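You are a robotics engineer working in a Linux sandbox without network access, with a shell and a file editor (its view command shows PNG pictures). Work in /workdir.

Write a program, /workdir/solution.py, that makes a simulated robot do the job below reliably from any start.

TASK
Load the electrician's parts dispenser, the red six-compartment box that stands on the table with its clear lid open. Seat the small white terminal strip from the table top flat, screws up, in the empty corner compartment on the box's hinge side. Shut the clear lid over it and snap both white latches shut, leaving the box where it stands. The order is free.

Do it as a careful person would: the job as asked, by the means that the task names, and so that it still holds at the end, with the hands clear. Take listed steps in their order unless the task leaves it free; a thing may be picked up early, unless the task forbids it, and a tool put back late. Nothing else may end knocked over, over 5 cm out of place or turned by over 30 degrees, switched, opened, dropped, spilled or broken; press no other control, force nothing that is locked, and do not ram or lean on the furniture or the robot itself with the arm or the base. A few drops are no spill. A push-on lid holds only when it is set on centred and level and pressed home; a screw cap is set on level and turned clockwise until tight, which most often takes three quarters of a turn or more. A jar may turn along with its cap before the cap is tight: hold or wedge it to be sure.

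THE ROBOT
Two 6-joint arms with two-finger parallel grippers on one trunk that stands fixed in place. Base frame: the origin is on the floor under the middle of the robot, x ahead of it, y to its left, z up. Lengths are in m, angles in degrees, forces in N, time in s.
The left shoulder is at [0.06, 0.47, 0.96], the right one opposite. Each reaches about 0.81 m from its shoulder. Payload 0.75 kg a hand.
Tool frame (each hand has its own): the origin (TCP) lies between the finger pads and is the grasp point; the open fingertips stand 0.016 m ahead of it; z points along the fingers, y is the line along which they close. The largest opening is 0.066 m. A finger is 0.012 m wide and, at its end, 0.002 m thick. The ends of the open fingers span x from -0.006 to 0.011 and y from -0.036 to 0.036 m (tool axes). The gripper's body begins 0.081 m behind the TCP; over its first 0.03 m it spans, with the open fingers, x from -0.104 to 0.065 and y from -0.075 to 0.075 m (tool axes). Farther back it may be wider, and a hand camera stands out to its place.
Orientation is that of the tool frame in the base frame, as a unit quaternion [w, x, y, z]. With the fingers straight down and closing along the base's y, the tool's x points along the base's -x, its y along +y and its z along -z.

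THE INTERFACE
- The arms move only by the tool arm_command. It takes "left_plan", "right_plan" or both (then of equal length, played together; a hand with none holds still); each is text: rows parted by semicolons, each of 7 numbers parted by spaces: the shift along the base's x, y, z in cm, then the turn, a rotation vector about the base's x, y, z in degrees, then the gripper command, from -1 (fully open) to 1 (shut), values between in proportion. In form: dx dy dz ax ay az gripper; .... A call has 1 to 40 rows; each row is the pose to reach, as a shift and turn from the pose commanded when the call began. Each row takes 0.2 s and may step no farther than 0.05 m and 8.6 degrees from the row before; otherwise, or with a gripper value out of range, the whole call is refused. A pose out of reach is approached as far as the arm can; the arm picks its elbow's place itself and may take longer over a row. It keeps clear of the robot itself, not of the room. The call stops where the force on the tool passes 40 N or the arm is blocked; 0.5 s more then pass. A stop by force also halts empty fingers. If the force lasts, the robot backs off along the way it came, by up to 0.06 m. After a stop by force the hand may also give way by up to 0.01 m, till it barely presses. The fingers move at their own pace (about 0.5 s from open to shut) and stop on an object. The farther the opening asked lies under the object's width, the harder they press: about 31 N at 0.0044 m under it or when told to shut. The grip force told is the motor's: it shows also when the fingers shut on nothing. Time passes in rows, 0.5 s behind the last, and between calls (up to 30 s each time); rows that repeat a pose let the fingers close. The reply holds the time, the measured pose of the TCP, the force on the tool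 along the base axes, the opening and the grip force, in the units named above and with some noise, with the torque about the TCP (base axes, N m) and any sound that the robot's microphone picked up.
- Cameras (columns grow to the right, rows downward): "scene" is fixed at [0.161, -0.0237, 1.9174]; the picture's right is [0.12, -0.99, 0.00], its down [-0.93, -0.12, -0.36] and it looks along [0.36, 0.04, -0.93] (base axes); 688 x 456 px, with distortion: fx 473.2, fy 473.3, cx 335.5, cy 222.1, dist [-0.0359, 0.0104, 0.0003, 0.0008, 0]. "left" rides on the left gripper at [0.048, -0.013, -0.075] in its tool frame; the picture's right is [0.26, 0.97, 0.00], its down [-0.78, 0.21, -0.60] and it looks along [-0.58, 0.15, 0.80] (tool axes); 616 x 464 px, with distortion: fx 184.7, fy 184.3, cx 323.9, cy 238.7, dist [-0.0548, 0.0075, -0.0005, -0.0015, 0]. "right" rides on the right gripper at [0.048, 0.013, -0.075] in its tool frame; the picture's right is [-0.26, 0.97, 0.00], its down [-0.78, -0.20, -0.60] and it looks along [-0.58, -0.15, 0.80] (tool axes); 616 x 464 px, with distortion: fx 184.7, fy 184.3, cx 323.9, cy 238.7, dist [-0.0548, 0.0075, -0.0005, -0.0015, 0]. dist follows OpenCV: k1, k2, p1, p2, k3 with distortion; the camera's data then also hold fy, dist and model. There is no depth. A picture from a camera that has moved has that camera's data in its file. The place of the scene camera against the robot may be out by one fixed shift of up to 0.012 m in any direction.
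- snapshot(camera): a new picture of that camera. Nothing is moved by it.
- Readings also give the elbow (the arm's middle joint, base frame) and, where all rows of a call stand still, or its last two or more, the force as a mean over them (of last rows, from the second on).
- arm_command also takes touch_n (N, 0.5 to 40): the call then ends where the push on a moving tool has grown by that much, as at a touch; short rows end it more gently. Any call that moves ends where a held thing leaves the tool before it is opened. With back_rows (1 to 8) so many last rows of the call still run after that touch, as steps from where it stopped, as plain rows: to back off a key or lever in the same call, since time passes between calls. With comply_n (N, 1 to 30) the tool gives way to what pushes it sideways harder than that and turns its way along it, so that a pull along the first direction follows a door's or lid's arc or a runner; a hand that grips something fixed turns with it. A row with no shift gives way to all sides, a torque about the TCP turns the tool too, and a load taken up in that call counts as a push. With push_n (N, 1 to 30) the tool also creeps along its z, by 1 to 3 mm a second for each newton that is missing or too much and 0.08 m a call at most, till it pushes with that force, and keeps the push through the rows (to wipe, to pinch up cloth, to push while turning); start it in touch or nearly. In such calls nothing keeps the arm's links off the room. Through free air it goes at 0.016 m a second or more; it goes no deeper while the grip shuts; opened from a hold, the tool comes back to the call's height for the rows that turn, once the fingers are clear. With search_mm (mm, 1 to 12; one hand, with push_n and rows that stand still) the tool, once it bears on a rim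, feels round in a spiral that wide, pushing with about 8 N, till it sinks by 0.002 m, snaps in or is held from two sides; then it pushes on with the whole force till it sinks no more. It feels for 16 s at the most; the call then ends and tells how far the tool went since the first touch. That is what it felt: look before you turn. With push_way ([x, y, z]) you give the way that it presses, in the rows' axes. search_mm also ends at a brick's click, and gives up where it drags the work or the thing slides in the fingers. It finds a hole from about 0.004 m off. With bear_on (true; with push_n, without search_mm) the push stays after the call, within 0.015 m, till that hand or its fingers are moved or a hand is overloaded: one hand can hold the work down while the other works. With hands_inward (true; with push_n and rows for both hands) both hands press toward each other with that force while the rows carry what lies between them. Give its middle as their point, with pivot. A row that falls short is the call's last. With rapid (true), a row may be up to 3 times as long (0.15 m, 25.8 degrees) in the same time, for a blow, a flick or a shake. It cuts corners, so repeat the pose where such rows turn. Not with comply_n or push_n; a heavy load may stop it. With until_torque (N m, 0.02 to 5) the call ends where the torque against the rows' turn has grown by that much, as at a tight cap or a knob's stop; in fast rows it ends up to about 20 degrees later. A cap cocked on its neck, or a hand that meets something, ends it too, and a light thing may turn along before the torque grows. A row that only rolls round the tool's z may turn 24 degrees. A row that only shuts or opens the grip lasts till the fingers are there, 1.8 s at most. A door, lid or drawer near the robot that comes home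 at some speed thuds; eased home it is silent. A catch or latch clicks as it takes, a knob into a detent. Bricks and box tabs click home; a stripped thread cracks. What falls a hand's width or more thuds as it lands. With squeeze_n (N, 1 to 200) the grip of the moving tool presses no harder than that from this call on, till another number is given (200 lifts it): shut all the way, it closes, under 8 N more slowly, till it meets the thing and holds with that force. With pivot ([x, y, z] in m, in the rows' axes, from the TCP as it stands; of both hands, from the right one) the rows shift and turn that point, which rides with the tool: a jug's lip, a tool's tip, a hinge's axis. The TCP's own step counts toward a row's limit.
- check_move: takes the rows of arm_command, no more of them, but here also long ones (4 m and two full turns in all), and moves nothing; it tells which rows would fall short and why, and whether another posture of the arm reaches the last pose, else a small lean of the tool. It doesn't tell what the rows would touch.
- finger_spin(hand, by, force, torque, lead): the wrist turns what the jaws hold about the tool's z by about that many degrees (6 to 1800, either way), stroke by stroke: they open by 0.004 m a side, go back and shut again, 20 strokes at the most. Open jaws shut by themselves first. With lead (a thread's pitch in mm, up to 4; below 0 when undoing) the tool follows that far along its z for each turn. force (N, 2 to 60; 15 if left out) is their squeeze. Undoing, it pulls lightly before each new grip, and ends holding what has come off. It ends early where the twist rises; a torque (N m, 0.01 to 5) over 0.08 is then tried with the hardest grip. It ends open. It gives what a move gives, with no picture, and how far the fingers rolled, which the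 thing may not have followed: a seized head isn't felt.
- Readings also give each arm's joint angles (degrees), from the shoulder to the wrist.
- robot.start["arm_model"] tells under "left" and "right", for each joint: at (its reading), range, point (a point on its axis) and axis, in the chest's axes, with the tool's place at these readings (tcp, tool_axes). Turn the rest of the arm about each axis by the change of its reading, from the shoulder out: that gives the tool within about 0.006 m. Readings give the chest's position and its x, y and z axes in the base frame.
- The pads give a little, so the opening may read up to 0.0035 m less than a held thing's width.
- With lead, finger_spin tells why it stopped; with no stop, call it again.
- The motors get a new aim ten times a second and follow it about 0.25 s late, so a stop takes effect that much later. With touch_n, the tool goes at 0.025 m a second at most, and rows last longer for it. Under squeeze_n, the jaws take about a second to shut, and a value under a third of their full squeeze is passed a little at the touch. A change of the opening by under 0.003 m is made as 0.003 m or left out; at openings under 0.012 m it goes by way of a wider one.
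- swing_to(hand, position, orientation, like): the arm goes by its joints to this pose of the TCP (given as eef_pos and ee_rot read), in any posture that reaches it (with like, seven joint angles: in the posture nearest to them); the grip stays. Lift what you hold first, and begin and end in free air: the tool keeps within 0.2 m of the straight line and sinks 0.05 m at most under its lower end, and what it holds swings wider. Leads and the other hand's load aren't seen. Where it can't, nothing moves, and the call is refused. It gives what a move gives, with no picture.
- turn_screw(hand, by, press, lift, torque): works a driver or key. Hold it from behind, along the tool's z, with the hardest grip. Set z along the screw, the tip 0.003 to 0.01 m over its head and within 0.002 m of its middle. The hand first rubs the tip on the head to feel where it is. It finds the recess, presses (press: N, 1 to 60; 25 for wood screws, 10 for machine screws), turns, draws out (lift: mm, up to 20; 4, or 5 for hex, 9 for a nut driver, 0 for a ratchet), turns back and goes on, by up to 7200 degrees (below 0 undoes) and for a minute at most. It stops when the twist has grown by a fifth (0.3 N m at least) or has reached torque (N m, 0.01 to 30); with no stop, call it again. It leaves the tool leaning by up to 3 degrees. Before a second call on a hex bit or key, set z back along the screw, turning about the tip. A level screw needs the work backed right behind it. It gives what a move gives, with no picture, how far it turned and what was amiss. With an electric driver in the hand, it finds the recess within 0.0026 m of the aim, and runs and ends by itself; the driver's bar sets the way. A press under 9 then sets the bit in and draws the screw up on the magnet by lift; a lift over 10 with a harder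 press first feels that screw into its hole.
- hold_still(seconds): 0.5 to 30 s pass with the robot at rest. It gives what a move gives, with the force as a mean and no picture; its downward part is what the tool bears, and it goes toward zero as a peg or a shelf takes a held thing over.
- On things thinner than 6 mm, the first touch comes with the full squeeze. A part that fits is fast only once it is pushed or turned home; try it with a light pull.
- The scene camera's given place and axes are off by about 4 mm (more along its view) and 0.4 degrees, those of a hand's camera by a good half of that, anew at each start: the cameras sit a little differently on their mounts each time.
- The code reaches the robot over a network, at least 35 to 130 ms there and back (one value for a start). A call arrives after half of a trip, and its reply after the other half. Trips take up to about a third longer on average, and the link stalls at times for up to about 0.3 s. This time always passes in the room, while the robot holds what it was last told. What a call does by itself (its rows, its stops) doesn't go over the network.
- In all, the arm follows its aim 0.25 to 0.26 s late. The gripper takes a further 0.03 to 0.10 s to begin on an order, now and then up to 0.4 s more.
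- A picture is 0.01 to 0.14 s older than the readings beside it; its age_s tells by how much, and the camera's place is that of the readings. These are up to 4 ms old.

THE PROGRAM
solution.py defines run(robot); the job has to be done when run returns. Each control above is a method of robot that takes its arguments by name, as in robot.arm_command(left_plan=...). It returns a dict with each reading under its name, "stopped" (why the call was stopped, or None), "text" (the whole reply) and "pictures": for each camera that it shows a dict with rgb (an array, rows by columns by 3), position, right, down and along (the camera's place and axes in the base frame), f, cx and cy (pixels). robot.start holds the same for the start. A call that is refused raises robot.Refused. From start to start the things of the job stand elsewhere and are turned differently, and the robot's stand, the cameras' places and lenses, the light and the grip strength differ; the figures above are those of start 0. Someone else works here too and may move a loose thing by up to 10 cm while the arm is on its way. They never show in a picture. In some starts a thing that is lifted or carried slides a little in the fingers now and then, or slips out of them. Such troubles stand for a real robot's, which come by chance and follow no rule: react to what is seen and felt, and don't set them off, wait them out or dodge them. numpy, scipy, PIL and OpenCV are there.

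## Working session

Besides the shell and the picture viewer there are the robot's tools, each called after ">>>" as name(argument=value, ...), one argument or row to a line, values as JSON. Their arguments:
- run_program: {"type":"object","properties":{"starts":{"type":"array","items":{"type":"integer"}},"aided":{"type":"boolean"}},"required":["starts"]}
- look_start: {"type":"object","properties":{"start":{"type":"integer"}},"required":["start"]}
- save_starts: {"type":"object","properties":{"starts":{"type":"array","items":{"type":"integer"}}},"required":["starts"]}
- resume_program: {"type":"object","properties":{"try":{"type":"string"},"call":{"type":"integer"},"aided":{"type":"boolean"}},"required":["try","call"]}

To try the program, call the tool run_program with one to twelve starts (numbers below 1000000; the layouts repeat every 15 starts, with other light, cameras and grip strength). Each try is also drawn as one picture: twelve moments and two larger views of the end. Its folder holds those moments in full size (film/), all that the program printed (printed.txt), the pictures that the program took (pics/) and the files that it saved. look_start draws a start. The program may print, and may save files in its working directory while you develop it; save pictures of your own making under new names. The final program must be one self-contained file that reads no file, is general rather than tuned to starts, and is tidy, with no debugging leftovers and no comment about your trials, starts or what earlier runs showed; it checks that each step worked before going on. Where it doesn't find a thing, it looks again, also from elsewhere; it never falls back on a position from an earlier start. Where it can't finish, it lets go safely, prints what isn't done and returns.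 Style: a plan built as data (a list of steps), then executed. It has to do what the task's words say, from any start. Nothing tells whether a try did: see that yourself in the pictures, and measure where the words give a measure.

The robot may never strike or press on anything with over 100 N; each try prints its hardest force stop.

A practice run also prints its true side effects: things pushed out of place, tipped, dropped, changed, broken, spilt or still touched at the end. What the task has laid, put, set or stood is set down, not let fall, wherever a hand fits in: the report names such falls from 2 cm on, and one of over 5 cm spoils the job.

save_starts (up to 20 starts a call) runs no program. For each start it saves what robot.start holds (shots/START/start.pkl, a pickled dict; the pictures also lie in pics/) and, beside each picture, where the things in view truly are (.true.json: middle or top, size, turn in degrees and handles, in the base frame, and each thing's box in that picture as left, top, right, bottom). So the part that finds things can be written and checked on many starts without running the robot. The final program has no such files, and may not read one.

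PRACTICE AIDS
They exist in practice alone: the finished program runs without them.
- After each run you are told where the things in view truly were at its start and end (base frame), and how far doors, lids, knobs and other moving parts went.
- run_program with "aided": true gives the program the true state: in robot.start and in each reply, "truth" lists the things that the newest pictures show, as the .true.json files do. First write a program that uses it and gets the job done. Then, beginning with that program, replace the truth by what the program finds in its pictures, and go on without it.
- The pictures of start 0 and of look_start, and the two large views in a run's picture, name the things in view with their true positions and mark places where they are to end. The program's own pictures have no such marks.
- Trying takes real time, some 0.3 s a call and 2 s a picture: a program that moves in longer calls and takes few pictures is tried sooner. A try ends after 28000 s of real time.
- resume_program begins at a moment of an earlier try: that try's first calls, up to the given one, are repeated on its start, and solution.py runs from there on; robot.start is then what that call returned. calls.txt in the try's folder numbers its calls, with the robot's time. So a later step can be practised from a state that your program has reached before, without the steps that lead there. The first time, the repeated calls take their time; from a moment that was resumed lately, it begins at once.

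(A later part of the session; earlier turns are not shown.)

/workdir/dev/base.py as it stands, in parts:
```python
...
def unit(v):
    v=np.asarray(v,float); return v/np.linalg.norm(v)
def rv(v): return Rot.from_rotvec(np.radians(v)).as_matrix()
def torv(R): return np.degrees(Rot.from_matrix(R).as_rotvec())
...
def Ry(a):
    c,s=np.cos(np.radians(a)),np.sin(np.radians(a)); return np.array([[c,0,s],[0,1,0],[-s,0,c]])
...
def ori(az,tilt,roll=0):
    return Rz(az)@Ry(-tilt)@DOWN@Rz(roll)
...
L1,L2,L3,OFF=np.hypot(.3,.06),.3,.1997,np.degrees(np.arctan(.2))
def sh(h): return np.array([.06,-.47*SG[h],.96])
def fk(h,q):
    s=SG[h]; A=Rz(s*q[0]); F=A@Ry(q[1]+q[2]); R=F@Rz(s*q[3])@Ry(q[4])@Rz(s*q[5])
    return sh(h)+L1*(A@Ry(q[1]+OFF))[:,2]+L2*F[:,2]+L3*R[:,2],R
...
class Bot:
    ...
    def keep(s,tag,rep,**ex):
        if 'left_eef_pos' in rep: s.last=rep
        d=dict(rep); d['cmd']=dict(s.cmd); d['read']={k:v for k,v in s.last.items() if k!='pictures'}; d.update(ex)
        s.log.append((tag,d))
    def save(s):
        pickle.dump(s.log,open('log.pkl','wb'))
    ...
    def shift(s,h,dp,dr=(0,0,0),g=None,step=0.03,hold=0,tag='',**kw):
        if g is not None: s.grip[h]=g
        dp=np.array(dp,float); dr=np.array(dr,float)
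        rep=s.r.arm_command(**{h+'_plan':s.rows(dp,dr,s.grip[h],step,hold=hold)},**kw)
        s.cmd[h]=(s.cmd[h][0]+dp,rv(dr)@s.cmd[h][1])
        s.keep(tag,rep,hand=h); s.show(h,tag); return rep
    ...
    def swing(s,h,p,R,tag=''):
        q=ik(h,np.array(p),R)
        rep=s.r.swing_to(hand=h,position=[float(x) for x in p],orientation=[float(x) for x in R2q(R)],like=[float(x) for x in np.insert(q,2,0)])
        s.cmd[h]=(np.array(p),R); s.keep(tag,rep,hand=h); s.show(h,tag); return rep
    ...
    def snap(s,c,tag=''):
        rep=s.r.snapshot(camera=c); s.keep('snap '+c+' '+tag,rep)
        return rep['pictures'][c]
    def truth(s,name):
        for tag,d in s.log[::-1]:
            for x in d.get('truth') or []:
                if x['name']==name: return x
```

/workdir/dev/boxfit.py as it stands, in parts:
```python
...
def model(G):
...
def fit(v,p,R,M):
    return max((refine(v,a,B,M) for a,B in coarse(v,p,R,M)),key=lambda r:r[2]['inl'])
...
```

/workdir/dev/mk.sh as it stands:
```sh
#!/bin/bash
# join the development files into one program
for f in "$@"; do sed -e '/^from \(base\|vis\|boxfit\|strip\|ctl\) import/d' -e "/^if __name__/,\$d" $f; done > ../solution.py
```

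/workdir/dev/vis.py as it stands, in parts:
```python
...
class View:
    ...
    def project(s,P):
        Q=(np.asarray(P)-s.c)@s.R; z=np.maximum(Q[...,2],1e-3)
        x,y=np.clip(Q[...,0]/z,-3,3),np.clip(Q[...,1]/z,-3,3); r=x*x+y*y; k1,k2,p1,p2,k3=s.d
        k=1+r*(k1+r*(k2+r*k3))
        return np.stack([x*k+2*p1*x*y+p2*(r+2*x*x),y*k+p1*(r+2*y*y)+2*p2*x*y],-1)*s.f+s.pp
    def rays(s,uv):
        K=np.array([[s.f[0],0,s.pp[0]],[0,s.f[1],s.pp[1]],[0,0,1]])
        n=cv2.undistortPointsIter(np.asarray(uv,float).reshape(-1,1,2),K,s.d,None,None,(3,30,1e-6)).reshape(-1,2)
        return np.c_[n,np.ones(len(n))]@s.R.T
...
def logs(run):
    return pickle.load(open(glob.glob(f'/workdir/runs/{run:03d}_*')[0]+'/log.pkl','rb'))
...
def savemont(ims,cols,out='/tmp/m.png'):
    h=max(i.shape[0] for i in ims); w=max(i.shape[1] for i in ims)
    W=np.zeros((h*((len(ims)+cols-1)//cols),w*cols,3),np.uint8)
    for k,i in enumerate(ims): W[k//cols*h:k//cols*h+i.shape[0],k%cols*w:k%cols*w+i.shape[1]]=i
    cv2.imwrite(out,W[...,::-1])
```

>>> run_program(
  starts=[0],
  aided=true,
)

```text
start 0: the program ran to its end; ended at 135 s after 17 calls; force stops 0; side effects: none; picture: runs/005_start0/film.png
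truly, at the start (base frame, m): terminal strip middle [0.432, -0.13, 0.887], turned -64.0 degrees; empty corner of the wiring compartment box top [0.616, 0.059, 0.888], turned -90.0 degrees; wiring compartment box lid middle [0.67, 0.124, 0.995], turned to 91.9 degrees (shut 0.0, open 92.0); wiring compartment box left latch middle [0.498, 0.185, 0.928], turned to 45.5 degrees (shut 0.0, open 80.0); wiring compartment box right latch middle [0.499, 0.061, 0.928], turned to 45.3 degrees (shut 0.0, open 80.0); voltage pen switch middle [0.498, 0.322, 0.903], slid to 0.0 (shut 0.0, open 0.01); voltage pen middle [0.51, 0.281, 0.889], turned -74.0 degrees; cartridge fuse middle [0.548, 0.126, 0.899], turned -87.0 degrees; wire connector middle [0.553, 0.055, 0.9], turned -97.0 degrees; wiring compartment box middle [0.583, 0.124, 0.908], turned -90.0 degrees; cartridge fuse middle [0.617, 0.186, 0.892], turned -88.0 degrees; wire connector middle [0.617, 0.12, 0.893], turned -86.0 degrees
truly, at the end (base frame, m): terminal strip middle [0.432, -0.13, 0.887], turned -64.0 degrees; empty corner of the wiring compartment box top [0.619, 0.043, 0.886], turned -91.0 degrees; wiring compartment box lid middle [0.585, 0.107, 0.931], turned to -0.0 degrees (shut 0.0, open 92.0); wiring compartment box left latch middle [0.501, 0.171, 0.921], turned to 45.6 degrees (shut 0.0, open 80.0); wiring compartment box right latch middle [0.498, 0.047, 0.914], turned to 45.4 degrees (shut 0.0, open 80.0); cartridge fuse middle [0.623, 0.17, 0.897], turned -89.0 degrees; wiring compartment box middle [0.586, 0.108, 0.906], turned -91.0 degrees; cartridge fuse middle [0.552, 0.112, 0.894], turned -89.0 degrees; wire connector middle [0.621, 0.104, 0.895], turned -87.0 degrees; voltage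 pen middle [0.51, 0.28, 0.892], turned -74.0 degrees; wire connector middle [0.555, 0.04, 0.891], turned -98.0 degrees; cross-line laser switch middle [0.835, 0.128, 0.975], slid to 0.0 (shut 0.0, open 0.024); cross-line laser middle [0.85, 0.12, 0.925], turned -90.0 degrees; socket parts drawer middle [0.574, 0.157, 0.749], slid to 0.0 (shut 0.0, open 0.372); insulating tape middle [0.84, -0.06, 0.889], turned -90.0 degrees; cable gland middle [0.95, 0.15, 0.895], turned -180.0 degrees
truly, parts that move: wiring compartment box lid turns from 0 (shut) to 92 (open) degrees: 91.9 at the start, -0 to 92 on the way, -0 at the end; wiring compartment box left latch turns from 0 (shut) to 80 (open) degrees: 45.5 at the start, 45.5 to 45.6 on the way, 45.6 at the end; wiring compartment box right latch turns from 0 (shut) to 80 (open) degrees: 45.3 at the start, 45.3 to 45.4 on the way, 45.4 at the end; voltage pen switch slides from 0 (shut) to 10 (open) mm: 0 at the start, 0 to 0 on the way, 0 at the end; pipe bender lever turns from 0 (shut) to 100 (open) degrees: 0 at the start, 0 to 0 on the way, 0 at the end; last length of the pipe in the bender turns from 0 (shut) to 30 (open) degrees: 0 at the start, 0 to 0 on the way, 0 at the end; socket parts drawer slides from 0 (shut) to 372 (open) mm: 0 at the start, 0 to 0 on the way, 0 at the end; cross-line laser switch slides from 0 (shut) to 24 (open) mm: 0 at the start, 0 to 0 on the way, 0 at the end
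923]), (45.5, [0.515, 0.185, 0.918]), (45.3, [0.515, 0.061, 0.918])] [0.583, 0.124, 0.908] -90.0 6
       [(91.9, [0.657, 0.124, 0.923]), (45.5, [0.515, 0.185, 0.918]), (45.3, [0.515, 0.061, 0.918])] [0.583, 0.124, 0.908] -90.0 6
       [(91.9, [0.657, 0.124, 0.923]), (45.5, [0.515, 0.185, 0.918]), (45.3, [0.515, 0.061, 0.918])] [0.583, 0.124, 0.908] -90.0 6
5 sw l t 124.5 [0.4533, 0.2975, 1.137] lag [  3.3  -2.5 -13. ] F [13.6, -4.3, 6.7] w 0.066 q [ 16.  -13.4 102.6  23.   47.2 148.5]  
6 over l t 127.1 [0.6854, 0.2121, 1.1174] lag [-17.4   8.1  -9.6] F [-8.5, 4.3, -0.8] w 0.0 q [ 18.   49.   14.   16.   70.4 161.5]  ['left hand out of reach, approached as far as the arm can: row 10 (row 10: the arm is stretched; short by 0.021 m and 0.0 degrees)']
8 behind l t 128.4 [0.7065, 0.2076, 1.0688] lag [-13.1  14.1   2.6] F [22.2, -4.0, 16.4] w 0.0 q [ 18.   46.7  29.2  17.3  56.4 157.9]  
       [(92.0, [0.659, 0.124, 0.922]), (45.5, [0.516, 0.185, 0.924]), (45.3, [0.517, 0.061, 0.924])] [0.585, 0.123, 0.911] -90.0 8
11 a105 l t 129.7 [0.6849, 0.2082, 1.0721] lag [-10.5  20.8  11. ] F [20.0, -1.5, 18.7] w 0.0 q [ 18.8  37.2  46.2  18.1  47.9 156.3]  
       [(86.5, [0.657, 0.124, 0.923]), (45.5, [0.514, 0.185, 0.917]), (45.3, [0.515, 0.061, 0.917])] [0.583, 0.123, 0.908] -90.0 6
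12 a95 l t 130.8 [0.654, 0.1942, 1.0695] lag [-15.6  13.4  12.7] F [12.9, -2.7, 18.1] w 0.0 q [ 21.2  30.4  58.5  18.5  42.1 155.9]  
       [(71.2, [0.661, 0.109, 0.923]), (45.5, [0.52, 0.174, 0.918]), (45.3, [0.518, 0.05, 0.918])] [0.587, 0.111, 0.908] -91.0 6
13 a85 l t 131.8 [0.6349, 0.1961, 1.0241] lag [-16.3   8.  -30.9] F [21.8, -8.1, 2.7] w 0.0 q [ 21.7  29.   67.4  19.5  39.3 154.3]  
       [(45.7, [0.659, 0.106, 0.927]), (45.5, [0.519, 0.172, 0.914]), (45.3, [0.516, 0.048, 0.908])] [0.587, 0.108, 0.907] -91.0 3
14 a75 l t 133.3 [0.6151, 0.2003, 1.0675] lag [-13.6   6.7 -27.1] F [18.8, -7.1, 2.0] w 0.0 q [ 22.1  23.5  68.3  17.7  43.1 156.6]  ['heard: thud']
       [(-0.0, [0.658, 0.105, 0.928]), (45.6, [0.519, 0.171, 0.913]), (45.4, [0.516, 0.047, 0.906])] [0.586, 0.108, 0.906] -91.0 3
15 a65 l t 134.5 [0.5892, 0.2033, 1.0563] lag [-14.7   8.5 -26.4] F [18.5, -6.5, 3.5] w 0.0 q [ 23.   18.5  77.9  18.1  38.7 156.1]  
       [(-0.0, [0.658, 0.105, 0.928]), (45.6, [0.519, 0.171, 0.913]), (45.4, [0.516, 0.047, 0.906])] [0.586, 0.108, 0.906] -91.0 3
       [(-0.0, [0.658, 0.105, 0.928]), (45.6, [0.519, 0.171, 0.913]), (45.4, [0.516, 0.047, 0.906])] [0.586, 0.108, 0.906] -91.0 3
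```

```bash
cd /workdir/dev; cat > an3.py <<'E'
from boxfit import *
F=pickle.load(open('/tmp/fits.pkl','rb')); S=[]
for run,ids in((4,[2,4,6,8,13,15]),(3,[2,4,6])):
    L=logs(run)
    for j in ids: S.append(View(list(L[j][1]['pictures'].values())[0]))
def wire(v,im,P,S,o,col):
    uv=(v.project(P)+.5-o)*S
    for a in range(8):
        for k in (1,2,4):
            if a&k==0: cv2.line(im,tuple((uv[a]*4).astype(int)),tuple((uv[a|k]*4).astype(int)),col,1,cv2.LINE_AA,2)
def cub(a,b): return np.array([[x,y,z] for x in(a[0],b[0]) for y in(a[1],b[1]) for z in(a[2],b[2])])
import sys
px,pz,u0,u1,v0,v1,w=-.0695,-.0165,.0222,.0252,-.0125,.009,.013
exec(' '.join(sys.argv[1:]))
ims=[]
for k,y in((8,-.062),(7,-.062),(7,.062),(5,-.062),(4,-.062),(2,.062)):
    v=S[k]; p,R=F[k]; A=Ry(-45.4); o=np.array([px,y,pz])
    pl=p+(o+cub([v0,-w,u0],[v1,w,u1])@A.T)@R.T; st=p+(o+cub([-.004,-w,0],[-.001,w,u0])@A.T)@R.T
    uv=v.project(np.r_[pl,st]); c=(uv.min(0)+uv.max(0))/2; s=(uv.max(0)-uv.min(0)).max()*.7; sc=250/s; o2=c-s
    im=cv2.warpAffine(v.rgb,np.array([[sc,0,(.5-o2[0])*sc-.5],[0,sc,(.5-o2[1])*sc-.5]]),(500,500),flags=cv2.INTER_CUBIC)
    wire(v,im,pl,sc,o2,(0,200,0)); wire(v,im,st,sc,o2,(0,0,255)); ims.append(im)
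savemont(ims,3)
E
python3 an3.py
cat > e4.py <<'E'
def run(robot):
    b=Bot(robot)
    try:
        # right camera looks at the left gripper
        Rr=ori(60,60,0)
        b.swing('right',[0.36,-0.10,1.15],Rr,'sw'); v=View(b.snap('right'))
        d=unit(v.rays([[310,130]])[0]); P=v.c+d*.30; print(P,d)
        b.swing('right',[0.36,-0.16,1.2],ori(70,80,0),'sw'); v=View(b.snap('right'))
        for roll in (0,45,90,160):
            b.swing('left',[0.42,0.05,1.05],ori(-20,10,roll),'l'); b.snap('right')
        b.shift('left',[0,0,0],g=1,hold=3); b.snap('right')
        for roll in (90,0):
            b.swing('left',[0.42,0.05,1.05],ori(-20,10,roll),'l'); b.snap('right')
    finally: b.save()
E
./mk.sh base.py vis.py e4.py
```

```text
(no output)
```

View /tmp/m.png

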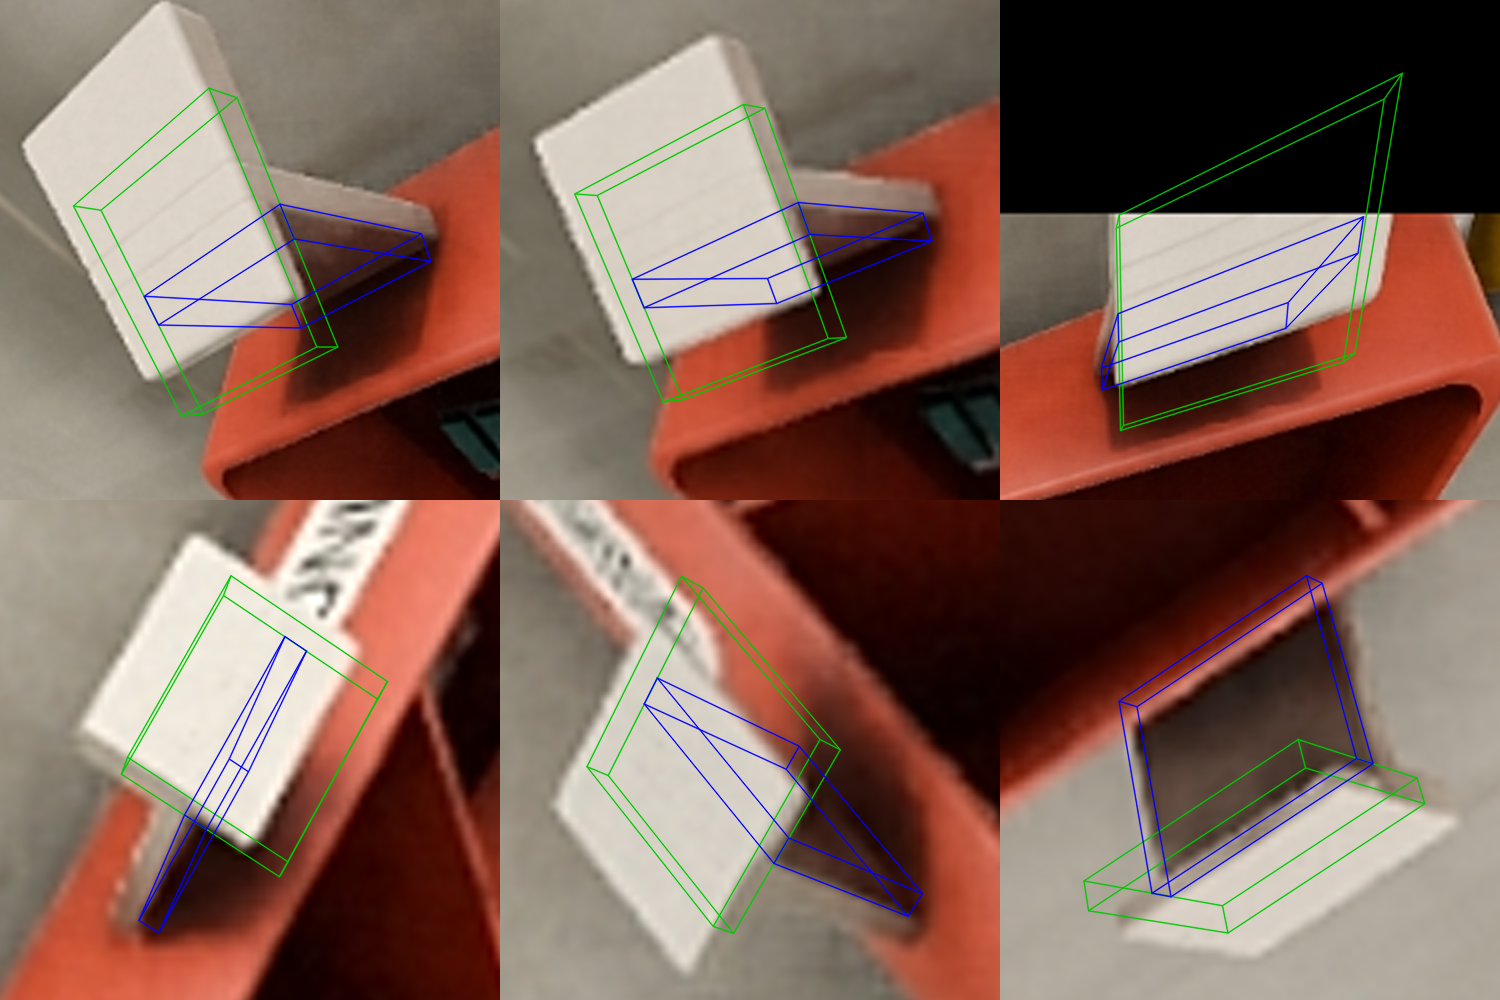

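>>> run_program(
  starts=[0],
  aided=true,
)

```text
start 0: the program ran to its end; ended at 16 s after 18 calls; force stops 0; side effects: none; picture: runs/006_start0/film.png
truly, at the start (base frame, m): terminal strip middle [0.432, -0.13, 0.887], turned -64.0 degrees; empty corner of the wiring compartment box top [0.616, 0.059, 0.888], turned -90.0 degrees; wiring compartment box lid middle [0.67, 0.124, 0.995], turned to 91.9 degrees (shut 0.0, open 92.0); wiring compartment box left latch middle [0.498, 0.185, 0.928], turned to 45.5 degrees (shut 0.0, open 80.0); wiring compartment box right latch middle [0.499, 0.061, 0.928], turned to 45.3 degrees (shut 0.0, open 80.0); voltage pen switch middle [0.498, 0.322, 0.903], slid to 0.0 (shut 0.0, open 0.01); voltage pen middle [0.51, 0.281, 0.889], turned -74.0 degrees; cartridge fuse middle [0.548, 0.126, 0.899], turned -87.0 degrees; wire connector middle [0.553, 0.055, 0.9], turned -97.0 degrees; wiring compartment box middle [0.583, 0.124, 0.908], turned -90.0 degrees; cartridge fuse middle [0.617, 0.186, 0.892], turned -88.0 degrees; wire connector middle [0.617, 0.12, 0.893], turned -86.0 degrees
truly, at the end (base frame, m): terminal strip middle [0.432, -0.13, 0.887], turned -64.0 degrees; empty corner of the wiring compartment box top [0.616, 0.059, 0.888], turned -90.0 degrees; wiring compartment box lid middle [0.67, 0.124, 0.995], turned to 91.9 degrees (shut 0.0, open 92.0); wiring compartment box left latch middle [0.498, 0.185, 0.928], turned to 45.5 degrees (shut 0.0, open 80.0); wiring compartment box right latch middle [0.499, 0.061, 0.928], turned to 45.3 degrees (shut 0.0, open 80.0); cartridge fuse middle [0.548, 0.126, 0.899], turned -87.0 degrees; wiring compartment box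 middle [0.583, 0.124, 0.908], turned -90.0 degrees; wire connector middle [0.617, 0.12, 0.893], turned -86.0 degrees; cartridge fuse middle [0.617, 0.186, 0.892], turned -88.0 degrees; voltage pen middle [0.51, 0.281, 0.889], turned -74.0 degrees; voltage pen switch middle [0.498, 0.322, 0.903], slid to 0.0 (shut 0.0, open 0.01); socket parts drawer middle [0.574, 0.157, 0.749], slid to 0.0 (shut 0.0, open 0.372); cross-line laser switch middle [0.835, 0.128, 0.975], slid to 0.0 (shut 0.0, open 0.024); cross-line laser middle [0.85, 0.12, 0.925], turned -90.0 degrees
truly, parts that move: wiring compartment box lid turns from 0 (shut) to 92 (open) degrees: 91.9 at the start, 91.9 to 91.9 on the way, 91.9 at the end; wiring compartment box left latch turns from 0 (shut) to 80 (open) degrees: 45.5 at the start, 45.5 to 45.5 on the way, 45.5 at the end; wiring compartment box right latch turns from 0 (shut) to 80 (open) degrees: 45.3 at the start, 45.3 to 45.3 on the way, 45.3 at the end; voltage pen switch slides from 0 (shut) to 10 (open) mm: 0 at the start, 0 to 0 on the way, 0 at the end; socket parts drawer slides from 0 (shut) to 372 (open) mm: 0 at the start, 0 to 0 on the way, 0 at the end; cross-line laser switch slides from 0 (shut) to 24 (open) mm: 0 at the start, 0 to 0 on the way, 0 at the end
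1 sw r t 2.4 [0.3607, -0.101, 1.1486] lag [ 0.7 -1.  -1.4] F [0.9, -1.4, 5.5] w 0.066 q [ 45.8  -9.8 102.7  24.4  30.8 -28.7]  
[0.463  0.0478 1.0151] [ 0.5252  0.7296 -0.438 ]
3 sw r t 4.3 [0.3658, -0.1562, 1.1866] lag [  5.8   3.8 -13.4] F [10.4, 8.2, 3.0] w 0.066 q [ 28.5 -15.9 113.   80.   41.4 -86.3]  
5 l l t 5.7 [0.4193, 0.052, 1.0425] lag [-0.7  2.  -7.5] F [-16.1, 21.0, -9.0] w 0.066 q [ 51.1  40.6  31.8  -5.1 100.6  30.1]  
7 l l t 7.1 [0.4204, 0.0502, 1.0422] lag [ 0.4  0.2 -7.8] F [-17.3, 21.8, -9.9] w 0.066 q [ 51.2  41.1  30.9  -5.2 100.5 -15. ]  
9 l l t 8.5 [0.4208, 0.0497, 1.0361] lag [  0.8  -0.3 -13.9] F [-9.6, 14.4, -8.3] w 0.066 q [ 51.2  41.3  31.7  -5.2 100.  -59.8]  
11 l l t 10.2 [0.4207, 0.0497, 1.0355] lag [  0.7  -0.3 -14.5] F [-3.7, 3.5, -2.6] w 0.066 q [  51.2   41.3   31.8   -5.2  100.  -129.6]  
13  l t 12.0 [0.4207, 0.0496, 1.0358] lag [  0.7  -0.4 -14.2] F [-10.4, 13.6, -7.8] w 0.0 q [  51.2   41.3   31.8   -5.2  100.  -130. ]  
15 l l t 13.8 [0.4205, 0.0496, 1.0376] lag [  0.5  -0.4 -12.4] F [-6.7, 8.1, -4.6] w 0.0 q [ 51.2  41.3  31.4  -5.2 100.2 -60.7]  
17 l l t 15.7 [0.4205, 0.0488, 1.0363] lag [  0.5  -1.2 -13.7] F [9.2, -11.4, 7.5] w 0.0 q [ 51.2  41.4  31.6  -5.  100.   29.5]
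```

```bash
cd /workdir/dev; cat >> an3.py <<'E'
obs={0:[(165,0),(22,145),(150,380),(300,298)],1:[(215,36),(35,142),(130,362),(305,295)],3:[(193,36),(78,222),(245,335),(358,148)],4:[(132,148),(55,305),(185,472),(295,295)]}
ks=[8,7,7,5,4,2]; R_=[]
for t,pts in obs.items():
    k=ks[t]; v=S[k]; p,R=F[k]; A=Ry(-45.4); o=np.array([px,-.062,pz])
    pl=p+(o+cub([v0,-w,u0],[v1,w,u1])@A.T)@R.T; st=p+(o+cub([-.004,-w,0],[-.001,w,u0])@A.T)@R.T
    uv=v.project(np.r_[pl,st]); c=(uv.min(0)+uv.max(0))/2; s=(uv.max(0)-uv.min(0)).max()*.7; sc=250/s; o2=c-s
    R_.append((v,p,R,(np.array(pts)+.5)/sc+o2-.5))
for j in range(4):
    r=least_squares(lambda X:np.concatenate([v.project(p+R@X)-uv[j] for v,p,R,uv in R_]),[-.09,-.06,0.])
    print(r.x*1000,abs(r.fun).max().round(1),(Ry(45.4)@(r.x-[-.071,0,-.018]))*1000)
E
python3 an3.py; cat > an4.py <<'E'
from boxfit import *
L=logs(6); ims=[]
for k in (6,8,10,12,14,16):
    d=L[k][1]; v=View(d['pictures']['right']); t=np.array(d['read']['left_eef_pos']); uv=v.project(t).astype(int)
    print(uv); im=v.rgb[max(uv[1]-50,0):uv[1]+150,uv[0]-100:uv[0]+100]; im=(255*(im/255.)**.6).astype(np.uint8)
    ims.append(cv2.resize(im,None,fx=2.6,fy=2.6,interpolation=cv2.INTER_CUBIC)[::-1,::-1])
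savemont(ims,3)
E
python3 an4.py
```

```text
[-101.0239  -46.1594   -7.6281] 13.6 [-13.6963 -46.1594  28.6605]
[-102.2898  -69.0095   -4.2766] 9.3 [-12.1988 -69.0095  31.9151]
[-85.4642 -78.4884   2.0494] 16.6 [  4.1196 -78.4884  24.3766]
[-80.8396 -55.4     -2.4922] 10.5 [  4.133  -55.4     17.8949]
[318  58]
[316  58]
[314  52]
[314  52]
[314  52]
[315  54]
```

View /tmp/m.png

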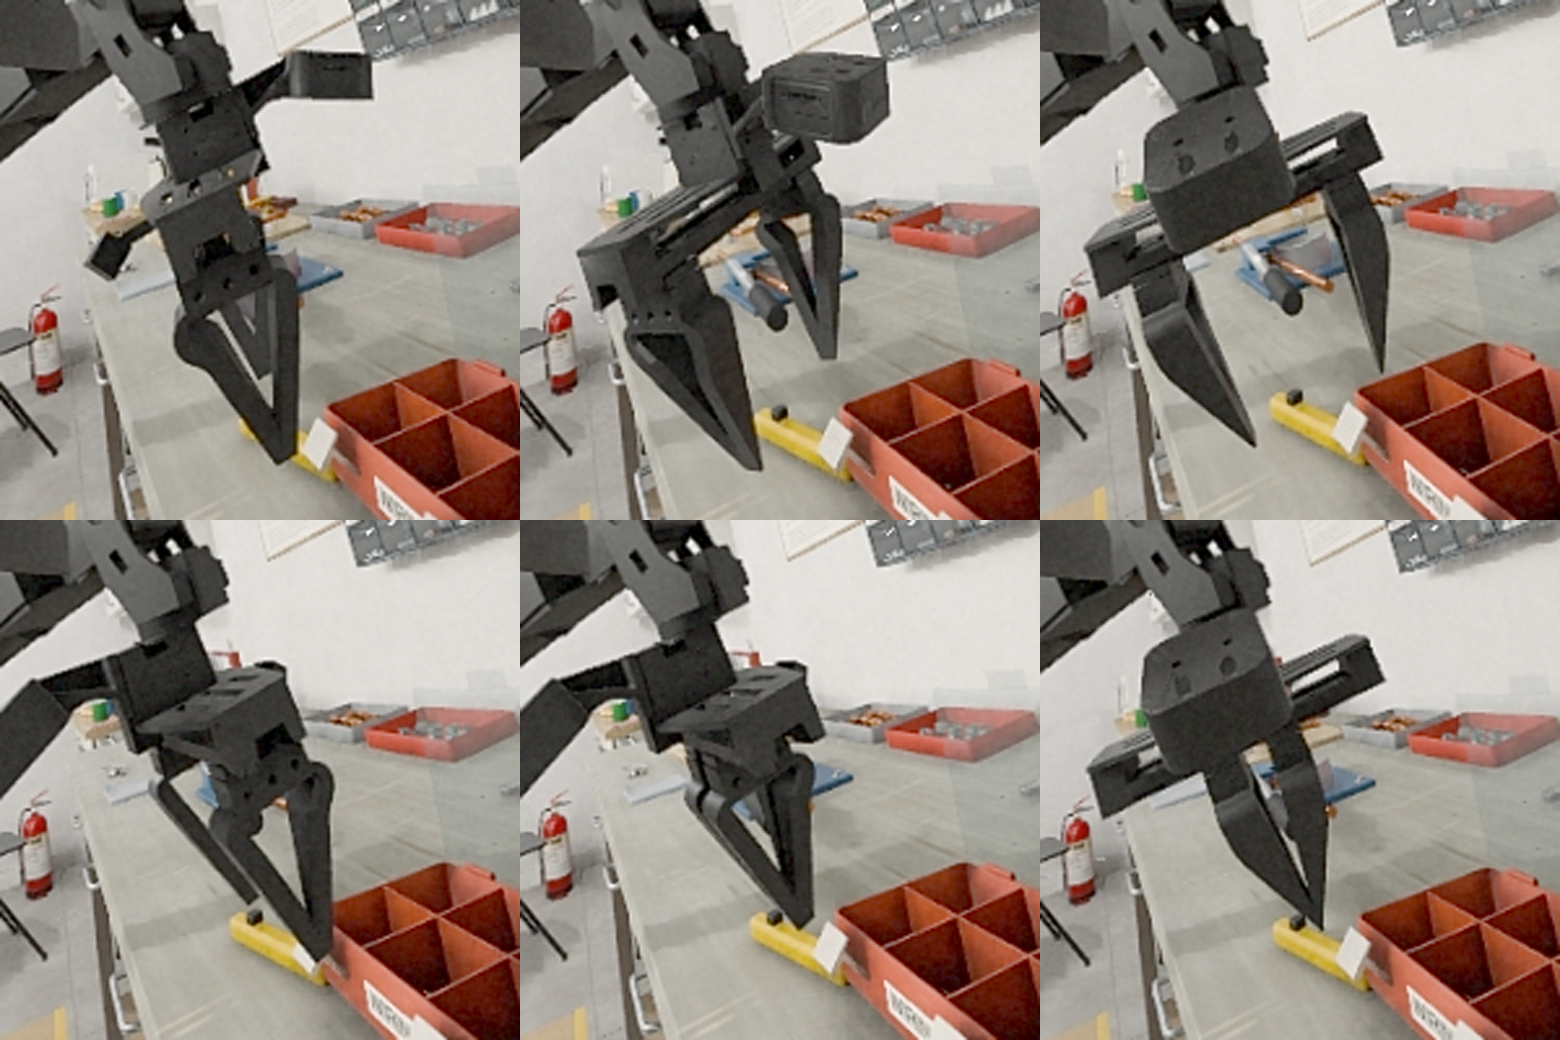

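```bash
cd /workdir/dev; cat >> an3.py <<'E'
for j in range(4):
    A_=[];b_=[]
    for v,p,R,uv in R_:
        d=unit(R.T@v.rays([uv[j]])[0]); c=R.T@(v.c-p); M_=np.eye(3)-np.outer(d,d); A_.append(M_); b_.append(M_@c)
    X=np.linalg.lstsq(np.vstack(A_),np.concatenate(b_),rcond=None)[0]
    print(X*1000,[np.round(v.project(p+R@X)-uv[j],1) for v,p,R,uv in R_])
E
python3 an3.py | tail -4
```

```text
[-97.6021 -46.7381  -7.0506] [array([11.5, 17.8]), array([5.4, 8.8]), array([5.7, 1.4]), array([-7.9, 12. ])]
[-103.2727  -69.5036   -4.0879] [array([-5.9, -2.3]), array([-0. ,  0.3]), array([ 8.5, -7.9]), array([ 7.4, 10. ])]
[-89.6827 -78.394    2.3291] [array([-14.1, -12.6]), array([-7.5, -7.3]), array([-4.7, -1.2]), array([  9.8, -14.9])]
[-81.0962 -55.4847  -2.0163] [array([-1. , -0.1]), array([-0.9, -1.7]), array([-8. , 10.2]), array([ -7.6, -10.8])]
```

```bash
cd /workdir/dev; sed -i 's/4:\[(132,148),(55,305),(185,472),(295,295)\]/4:[(55,305),(185,472),(295,295),(140,135)]/' an3.py; python3 an3.py | head -4
```

```text
[-100.8209  -48.5684  -10.7748] 0.2 [-15.7943 -48.5684  26.3065]
[-100.9511  -75.9475  -10.5333] 0.8 [-15.7137 -75.9475  26.5687]
[-84.859  -76.3292   4.76  ] 1.2 [  6.4746 -76.3292  25.849 ]
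[-84.4463 -48.6698   4.558 ] 2.4 [  6.6205 -48.6698  25.4133]
```

```bash
cd /workdir/dev; cat > an5.py <<'E'
from base import *
import glob
rows=[]
for run in (4,6):
    L=pickle.load(open(glob.glob(f'../runs/{run:03d}_*')[0]+'/log.pkl','rb')); prev={}
    for tag,d in L:
        if 'hand' not in d: continue
        h=d['hand']; qm=np.delete(d[h+'_joint angles'],2); qc=ik(h,*d['cmd'][h]); dq=qm-prev.get(h,np.delete(L[0][1][h+'_joint angles'],2)); prev[h]=qm
        a=np.radians([qm[1]+OFF,qm[1]+qm[2]]); r=np.hypot(*(np.array(d[h+'_eef_pos'])-sh(h))[:2])
        if abs(dq[1])>1 : print(run,h,'r %.2f'%r,'sin',np.sin(a).round(2),'dq',dq[1:3].round(1),'lag',(qc-qm)[1:3].round(2))
E
python3 an5.py
cat > ctl.py <<'E'
from boxfit import *
def slerp(A,B,t): return rv(torv(B@A.T)*t)@A
class Arm:
    TOL=np.array([.05,.12,.12,.1,.12,.2])
    def __init__(s,bot,h):
        s.b=bot; s.h=h; s.Q=np.eye(3); s.adapt=np.zeros((2,6))
    def read(s): return s.b.pose(s.h)
    def pose(s):
        p,R=s.read(); return p,s.Q@R
    def ik(s,p,R): return ik(s.h,p,s.Q.T@R)
    def lead(s,q,way):
        r=np.hypot(*(fk(s.h,q)[0]-sh(s.h))[:2])
        mid=np.array([0,-.3-1.85*r,-.55,0,0,0]); half=np.array([.18,.35+1.3*r,.45,.17,.3,.3])
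        return mid+way*half+np.where(way>0,s.adapt[1],s.adapt[0])
    def follow(s,path,g=None,step=.02,astep=5,hold=0,learn=True,tag='',**kw):
        b=s.b; h=s.h
        if g is not None: b.grip[h]=g
        poses=[s.pose()]
        for p,R in path:
            p0,R0=poses[-1]; n=max(1,int(np.ceil(max(np.linalg.norm(p-p0)/step,np.linalg.norm(torv(R@R0.T))/astep))))
            poses+=[(p0+(p-p0)*t,slerp(R0,R,t)) for t in np.arange(1,n+1)/n]
        Q=[s.ik(p,R) for p,R in poses]
        assert all(q is not None for q in Q),'out of reach'
        qc=ik(h,*b.cmd[h]); cmds=[]; ref=Q[0].copy(); way=np.zeros(6)
        for k,q in enumerate(Q[1:]):
            go=abs(q-ref)>s.TOL; way=np.where(go,np.sign(q-ref),way); ref=np.where(go,q,ref)
            qc=np.where(way!=0,q+s.lead(q,way),qc); cmds.append(fk(h,qc))
        cmds+=[cmds[-1]]*hold
        for a in range(0,len(cmds),40):
            p0,R0=b.cmd[h]; part=cmds[a:a+40]
            plan=';'.join(' '.join('%.3f'%x for x in [*((p-p0)*100),*torv(R@R0.T),b.grip[h]]) for p,R in part)
            rep=b.r.arm_command(**{h+'_plan':plan},**kw); b.cmd[h]=part[-1]; b.keep(tag,rep,hand=h,way=way,goal=Q[-1])
            if rep['stopped']: break
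        q=ik(h,*s.read())
        if rep['stopped'] and q is not None: b.cmd[h]=fk(h,q+s.lead(q,way))
        elif learn and q is not None:
            e=np.clip(Q[-1]-q,-.6,.6)*.6; s.adapt[1]+=e*(way>0); s.adapt[0]+=e*(way<0)
        p,R=s.pose(); r=rep
        ex=[l for l in r['text'].split('\n') if not l.startswith(('time_s','left_','right_','chest','left joints','right joints'))]
        print(len(b.log)-1,tag,h[0],r['time_s'],'err',np.round((p-poses[-1][0])*1000,1),np.round(torv(R@poses[-1][1].T),1),'F',r[h+'_contact_force'],'w',r[h+'_gripper_width'],r['stopped'] or '',ex or '')
        return rep
    def go(s,p,R=None,tol=None,**kw):
        if R is None: R=s.pose()[1]
        for _ in range(4):
            rep=s.follow([(np.array(p),R)],**kw)
            if tol is None or np.linalg.norm(s.pose()[0]-p)<tol: break
        return rep
    def swing(s,p,R,tag='sw'): return s.b.swing(s.h,p,s.Q.T@R,tag)
    def view(s):
        v=View(s.b.snap(s.h)); t=s.read()[0]; v.c=t+s.Q@(v.c-t); v.R=s.Q@v.R; return v
M=model(G)
def truebox(b):
    lid=b.truth('wiring compartment box lid'); l=b.truth('wiring compartment box left latch'); r=b.truth('wiring compartment box right latch')
    Y=unit(np.array(l['pivot'])-r['pivot']); m=(np.array(l['pivot'])+r['pivot'])/2; d=np.array(lid['pivot'])-m
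    X=unit(d-Y*(d@Y)); R=np.c_[X,Y,np.cross(X,Y)]@Ry(7.9)
    return m+R@[.0695,0,.018],R
def state(b):
    o=[b.truth('wiring compartment box '+n)['now'] for n in ('lid','left latch','right latch')]
    p,R=truebox(b); print('      angles',o,'box',p.round(3),torv(R).round(1))
def lookbox(a,box,calib=False):
    v=a.view(); p,R,f=fit(v,*box,M)
    print('   box fit',f['inl'],f['tot'],((p-box[0])*1000).round(1),torv(R@box[1].T).round(1))
    if calib:
        D=box[1]@R.T; t=a.read()[0]; a.Q=D@a.Q; p=t+D@(p-t); R=box[1]
    return p,R
E
python3 - <<'E'
import sys; sys.path.insert(0,'/workdir/dev')
from base import *
RB=Ry(5.7)
for c in ([.585,.124,.929],[.535,.074,.929],[.585,.174,.929],[.535,.224,.929]):
  pB=np.array(c); print(c)
  for ang in (92,70,45,25,8):
    Lr=Ry(ang)  # lid frame: -X along the lid, Z its outer normal
    tip=pB+RB@(np.array([.071,0,.0015])+Lr@[-.115,.085,0])
    z=RB@ori(-68,68)[:,2]; n=RB@Lr[:,2]
    out=[]
    for sg in (1,-1):
        y=unit(n-z*(n@z))*sg; R=np.c_[np.cross(y,z),y,z]; q=ik('left',tip-.016*z,R)
        out.append((None if q is None else q.round(0),'cam',R[:,0].round(1)))
    print(ang,out)
E
```

```text
4 left r 0.40 sin [0.02 1.  ] dq [-21.   49.2] lag [-1.76  0.24]
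4 left r 0.57 sin [0.55 1.  ] dq [ 32.3 -28.1] lag [-0.1  -1.57]
4 left r 0.62 sin [0.71 1.  ] dq [11.3 -9.2] lag [-0.67 -0.42]
4 left r 0.66 sin [0.85 1.  ] dq [ 13.4 -20.1] lag [-0.73 -0.36]
4 right r 0.48 sin [0.24 0.99] dq [21.8  5.3] lag [-0.21  0.1 ]
4 right r 0.58 sin [0.48 0.94] dq [15.1 -3.2] lag [-0.17 -0.78]
4 right r 0.47 sin [0.14 0.95] dq [-21.7  26.7] lag [-1.95  0.01]
4 right r 0.59 sin [0.52 0.94] dq [ 23.5 -23. ] lag [-0.13 -0.83]
4 left r 0.62 sin [0.75 1.  ] dq [-9.9 17.5] lag [-3.46  0.98]
6 right r 0.48 sin [0.03 1.  ] dq [ 9.5 12. ] lag [-0.17  0.33]
6 right r 0.44 sin [-0.08  0.99] dq [-6.1 10.3] lag [-1.85  0.36]
6 left r 0.55 sin [0.79 0.95] dq [ 29.6 -16.4] lag [-0.59 -0.36]
[0.585, 0.124, 0.929]
92 [(array([  8.,  44.,  49.,  64.,  64., -81.]), 'cam', array([-0.1,  0.4, -0.9])), (array([ 8., 44., 49., 64., 64., 99.]), 'cam', array([ 0.1, -0.4,  0.9]))]
70 [(array([   9.,   33.,   69.,   69.,   60., -111.]), 'cam', array([ 0.2,  0.5, -0.8])), (array([ 9., 33., 69., 69., 60., 69.]), 'cam', array([-0.2, -0.5,  0.8]))]
45 [(array([   9.,   25.,   85.,   74.,   56., -143.]), 'cam', array([ 0.5,  0.5, -0.7])), (array([ 9., 25., 85., 74., 56., 37.]), 'cam', array([-0.5, -0.5,  0.7]))]
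25 [(array([  10.,   23.,   95.,   80.,   54., -169.]), 'cam', array([ 0.8,  0.5, -0.4])), (array([10., 23., 95., 80., 54., 11.]), 'cam', array([-0.8, -0.5,  0.4]))]
8 [(array([ 10.,  24., 100.,  85.,  53., 167.]), 'cam', array([ 0.9,  0.4, -0.2])), (array([ 10.,  24., 100.,  85.,  53., -13.]), 'cam', array([-0.9, -0.4,  0.2]))]
[0.535, 0.074, 0.929]
92 [(array([ 14.,  33.,  67.,  68.,  55., -86.]), 'cam', array([-0.1,  0.4, -0.9])), (array([14., 33., 67., 68., 55., 94.]), 'cam', array([ 0.1, -0.4,  0.9]))]
70 [(array([  16.,   25.,   82.,   72.,   52., -114.]), 'cam', array([ 0.2,  0.5, -0.8])), (array([16., 25., 82., 72., 52., 66.]), 'cam', array([-0.2, -0.5,  0.8]))]
45 [(array([  17.,   19.,   96.,   79.,   48., -145.]), 'cam', array([ 0.5,  0.5, -0.7])), (array([17., 19., 96., 79., 48., 35.]), 'cam', array([-0.5, -0.5,  0.7]))]
25 [(array([  18.,   17.,  105.,   86.,   46., -173.]), 'cam', array([ 0.8,  0.5, -0.4])), (array([ 18.,  17., 105.,  86.,  46.,   7.]), 'cam', array([-0.8, -0.5,  0.4]))]
8 [(array([ 19.,  19., 110.,  93.,  46., 163.]), 'cam', array([ 0.9,  0.4, -0.2])), (array([ 19.,  19., 110.,  93.,  46., -17.]), 'cam', array([-0.9, -0.4,  0.2]))]
[0.585, 0.174, 0.929]
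92 [(array([  3.,  42.,  51.,  65.,  68., -84.]), 'cam', array([-0.1,  0.4, -0.9])), (array([ 3., 42., 51., 65., 68., 96.]), 'cam', array([ 0.1, -0.4,  0.9]))]
70 [(array([   3.,   32.,   70.,   69.,   65., -114.]), 'cam', array([ 0.2,  0.5, -0.8])), (array([ 3., 32., 70., 69., 65., 66.]), 'cam', array([-0.2, -0.5,  0.8]))]
45 [(array([   3.,   24.,   87.,   73.,   61., -145.]), 'cam', array([ 0.5,  0.5, -0.7])), (array([ 3., 24., 87., 73., 61., 35.]), 'cam', array([-0.5, -0.5,  0.7]))]
25 [(array([   3.,   22.,   97.,   78.,   59., -171.]), 'cam', array([ 0.8,  0.5, -0.4])), (array([ 3., 22., 97., 78., 59.,  9.]), 'cam', array([-0.8, -0.5,  0.4]))]
8 [(array([  4.,  23., 102.,  82.,  58., 166.]), 'cam', array([ 0.9,  0.4, -0.2])), (array([  4.,  23., 102.,  82.,  58., -14.]), 'cam', array([-0.9, -0.4,  0.2]))]
[0.535, 0.224, 0.929]
92 [(array([ -3.,  30.,  72.,  69.,  70., -96.]), 'cam', array([-0.1,  0.4, -0.9])), (array([-3., 30., 72., 69., 70., 84.]), 'cam', array([ 0.1, -0.4,  0.9]))]
70 [(array([  -3.,   22.,   87.,   71.,   68., -122.]), 'cam', array([ 0.2,  0.5, -0.8])), (array([-3., 22., 87., 71., 68., 58.]), 'cam', array([-0.2, -0.5,  0.8]))]
45 [(array([  -3.,   16.,  101.,   74.,   66., -153.]), 'cam', array([ 0.5,  0.5, -0.7])), (array([ -3.,  16., 101.,  74.,  66.,  27.]), 'cam', array([-0.5, -0.5,  0.7]))]
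25 [(array([  -4.,   14.,  110.,   77.,   64., -178.]), 'cam', array([ 0.8,  0.5, -0.4])), (array([ -4.,  14., 110.,  77.,  64.,   2.]), 'cam', array([-0.8, -0.5,  0.4]))]
8 [(array([ -4.,  16., 114.,  80.,  63., 159.]), 'cam', array([ 0.9,  0.4, -0.2])), (array([ -4.,  16., 114.,  80.,  63., -21.]), 'cam', array([-0.9, -0.4,  0.2]))]
```

```bash
cd /workdir/dev; cat > e5.py <<'E'
def gw(w): return float(np.clip(1-2*w/.066,-1,1))
def run(robot):
    b=Bot(robot); a=Arm(b,'left')
    try:
        box=truebox(b); state(b)
        pB,RB=box
        a.swing(pB+[-.11,.06,.14],ori(-48,33,180))
        pB,RB=box=lookbox(a,box,True)
        def lidpose(ang,off=0,y=.085,r=.115):
            Lr=Ry(ang); tip=pB+RB@(np.array([.071,0,.0015])+Lr@[-r,y,off])
            z=RB@ori(-68,68)[:,2]; n=RB@Lr[:,2]; yy=-unit(n-z*(n@z)); return tip-.016*z,np.c_[np.cross(yy,z),yy,z]
        p,R=lidpose(92); 
        a.go(pB+[-.06,.16,.16],g=gw(.044),tag='via',step=.03)
        a.go(p-R[:,2]*.06,R,tag='pre',step=.03,tol=.004); box=pB,RB=lookbox(a,box)
        a.go(*lidpose(92),tag='in',step=.01); state(b); b.snap('left')
        a.follow([lidpose(x) for x in (88,84,80)],g=gw(.024),step=.01,tag='80'); state(b)
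        for lo,hi in ((75,55),(50,30),(25,15),(12,8)):
            a.follow([lidpose(x,.012+.0015) for x in np.arange(lo,hi-1,-4)],step=.01,tag=str(hi)); state(b)
        b.snap('left')
        a.follow([lidpose(8,.0135,y=.125)],step=.005,tag='out'); state(b); b.snap('left')
        p,R=a.pose(); a.go(p+[-.03,.02,.08],tag='up',step=.03,g=1)
        b.snap('scene'); state(b)
    finally: b.save()
E
./mk.sh base.py vis.py boxfit.py ctl.py e5.py
```

```text
(no output)
```

>>> run_program(
  starts=[0],
  aided=true,
)

```text
start 0: the program ran to its end; ended at 20 s after 17 calls; force stops 0; side effects: none; picture: runs/007_start0/film.png
truly, at the start (base frame, m): terminal strip middle [0.432, -0.13, 0.887], turned -64.0 degrees; empty corner of the wiring compartment box top [0.616, 0.059, 0.888], turned -90.0 degrees; wiring compartment box lid middle [0.67, 0.124, 0.995], turned to 91.9 degrees (shut 0.0, open 92.0); wiring compartment box left latch middle [0.498, 0.185, 0.928], turned to 45.5 degrees (shut 0.0, open 80.0); wiring compartment box right latch middle [0.499, 0.061, 0.928], turned to 45.3 degrees (shut 0.0, open 80.0); voltage pen switch middle [0.498, 0.322, 0.903], slid to 0.0 (shut 0.0, open 0.01); voltage pen middle [0.51, 0.281, 0.889], turned -74.0 degrees; cartridge fuse middle [0.548, 0.126, 0.899], turned -87.0 degrees; wire connector middle [0.553, 0.055, 0.9], turned -97.0 degrees; wiring compartment box middle [0.583, 0.124, 0.908], turned -90.0 degrees; cartridge fuse middle [0.617, 0.186, 0.892], turned -88.0 degrees; wire connector middle [0.617, 0.12, 0.893], turned -86.0 degrees
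truly, at the end (base frame, m): terminal strip middle [0.432, -0.13, 0.887], turned -64.0 degrees; empty corner of the wiring compartment box top [0.615, 0.057, 0.886], turned -90.0 degrees; wiring compartment box lid middle [0.58, 0.12, 0.931], turned to -0.0 degrees (shut 0.0, open 92.0); wiring compartment box left latch middle [0.494, 0.182, 0.922], turned to 45.5 degrees (shut 0.0, open 80.0); wiring compartment box right latch middle [0.494, 0.058, 0.915], turned to 45.3 degrees (shut 0.0, open 80.0); voltage pen switch middle [0.499, 0.321, 0.908], slid to 0.0 (shut 0.0, open 0.01); voltage pen middle [0.51, 0.28, 0.892], turned -74.0 degrees; cartridge fuse middle [0.617, 0.185, 0.898], turned -88.0 degrees; cartridge fuse middle [0.547, 0.124, 0.895], turned -87.0 degrees; wiring compartment box middle [0.581, 0.121, 0.907], turned -90.0 degrees; wire connector middle [0.616, 0.118, 0.895], turned -86.0 degrees; wire connector middle [0.551, 0.053, 0.892], turned -97.0 degrees; socket parts drawer middle [0.574, 0.157, 0.749], slid to 0.0 (shut 0.0, open 0.372); pipe bender lever middle [0.582, 0.592, 0.945], turned to 0.0 degrees (shut 0.0, open 100.0); last length of the pipe in the bender middle [0.63, 0.574, 0.92], turned to 0.0 degrees (shut 0.0, open 30.0); cross-line laser switch middle [0.835, 0.128, 0.975], slid to 0.0 (shut 0.0, open 0.024)
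truly, parts that move: wiring compartment box lid turns from 0 (shut) to 92 (open) degrees: 91.9 at the start, -0 to 91.9 on the way, -0 at the end; wiring compartment box left latch turns from 0 (shut) to 80 (open) degrees: 45.5 at the start, 45.5 to 45.5 on the way, 45.5 at the end; wiring compartment box right latch turns from 0 (shut) to 80 (open) degrees: 45.3 at the start, 45.3 to 45.3 on the way, 45.3 at the end; voltage pen switch slides from 0 (shut) to 10 (open) mm: 0 at the start, 0 to 0 on the way, 0 at the end; socket parts drawer slides from 0 (shut) to 372 (open) mm: 0 at the start, 0 to 0 on the way, 0 at the end; cross-line laser switch slides from 0 (shut) to 24 (open) mm: 0 at the start, 0 to 0 on the way, 0 at the end; pipe bender lever turns from 0 (shut) to 100 (open) degrees: 0 at the start, 0 to 0 on the way, 0 at the end; last length of the pipe in the bender turns from 0 (shut) to 30 (open) degrees: 0 at the start, 0 to 0 on the way, 0 at the end
      angles [91.9, 45.5, 45.3] box [0.586 0.123 0.929] [0.  5.9 0. ]
1 sw l t 2.2 [0.4778, 0.1805, 1.0484] lag [  1.8  -2.5 -20.4] F [14.9, -9.1, 4.2] w 0.066 q [ 31.2  10.2  84.4  10.7  56.5 159.1]  
   box fit 181 212 [-3.  -3.1 -1.8] [-2.5  0.8 -1.2]
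3 via l 4.2 err [0.8 0.  1.3] [ 0.2 -0.3 -0.2] F [-15.0, 3.3, -7.9] w 0.0439  
4 pre l 6.6 err [-0.1  1.4 -1.9] [0.4 0.2 0.2] F [-21.6, -0.7, -3.7] w 0.0439  
   box fit 133 202 [17.8  0.8  9.3] [-1.3 -4.1  1.4]
6 in l 8.8 err [0.7 0.9 0.7] [ 0.1 -0.   0.2] F [-22.7, 3.8, -0.9] w 0.0439  
      angles [91.9, 45.5, 45.3] box [0.586 0.123 0.929] [0.  5.9 0. ]
8 80 l 10.0 err [ 1.3  0.7 -0.8] [-0.1 -0.1  0. ] F [26.5, -1.3, 0.4] w 0.024  
      angles [86.5, 45.5, 45.3] box [0.584 0.122 0.928] [1.8 2.7 0.5]
9 55 l 11.8 err [ 0.3 -0.4  1.4] [ 0.1 -0.   0.3] F [20.8, -2.4, -1.0] w 0.024  
      angles [68.2, 45.5, 45.3] box [0.582 0.12  0.927] [2.8 0.6 0. ]
10 30 l 13.9 err [-0.2 -0.2 -0.1] [-0.2  0.   0.2] F [18.0, -1.5, -3.7] w 0.024  
      angles [30.0, 45.5, 45.3] box [0.582 0.12  0.927] [3.2 0.  0. ]
11 15 l 15.1 err [0.2 0.9 1.7] [ 0.1 -0.1 -0.3] F [15.6, -0.6, -3.0] w 0.024  
      angles [17.5, 45.5, 45.3] box [0.582 0.12  0.927] [3.2 0.  0. ]
12 8 l 16.3 err [ 0.7 -0.1 -1.3] [-0.   0.3  0.3] F [2.5, 1.5, 5.3] w 0.024  
      angles [7.5, 45.5, 45.3] box [0.582 0.12  0.927] [3.2 0.  0. ]
14 out l 18.7 err [-2.1 -1.6 -1.8] [ 0.4 -0.1 -0.1] F [15.6, -2.4, -5.9] w 0.024  ['heard: thud']
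      angles [-0.0, 45.5, 45.3] box [0.582 0.12  0.927] [3.2 0.  0. ]
16 up l 20.0 err [-1.2  0.2 -1.7] [ 0.1  0.2 -0.2] F [15.7, -1.6, -2.2] w 0.0  
      angles [-0.0, 45.5, 45.3] box [0.582 0.12  0.927] [3.2 0.  0. ]
```

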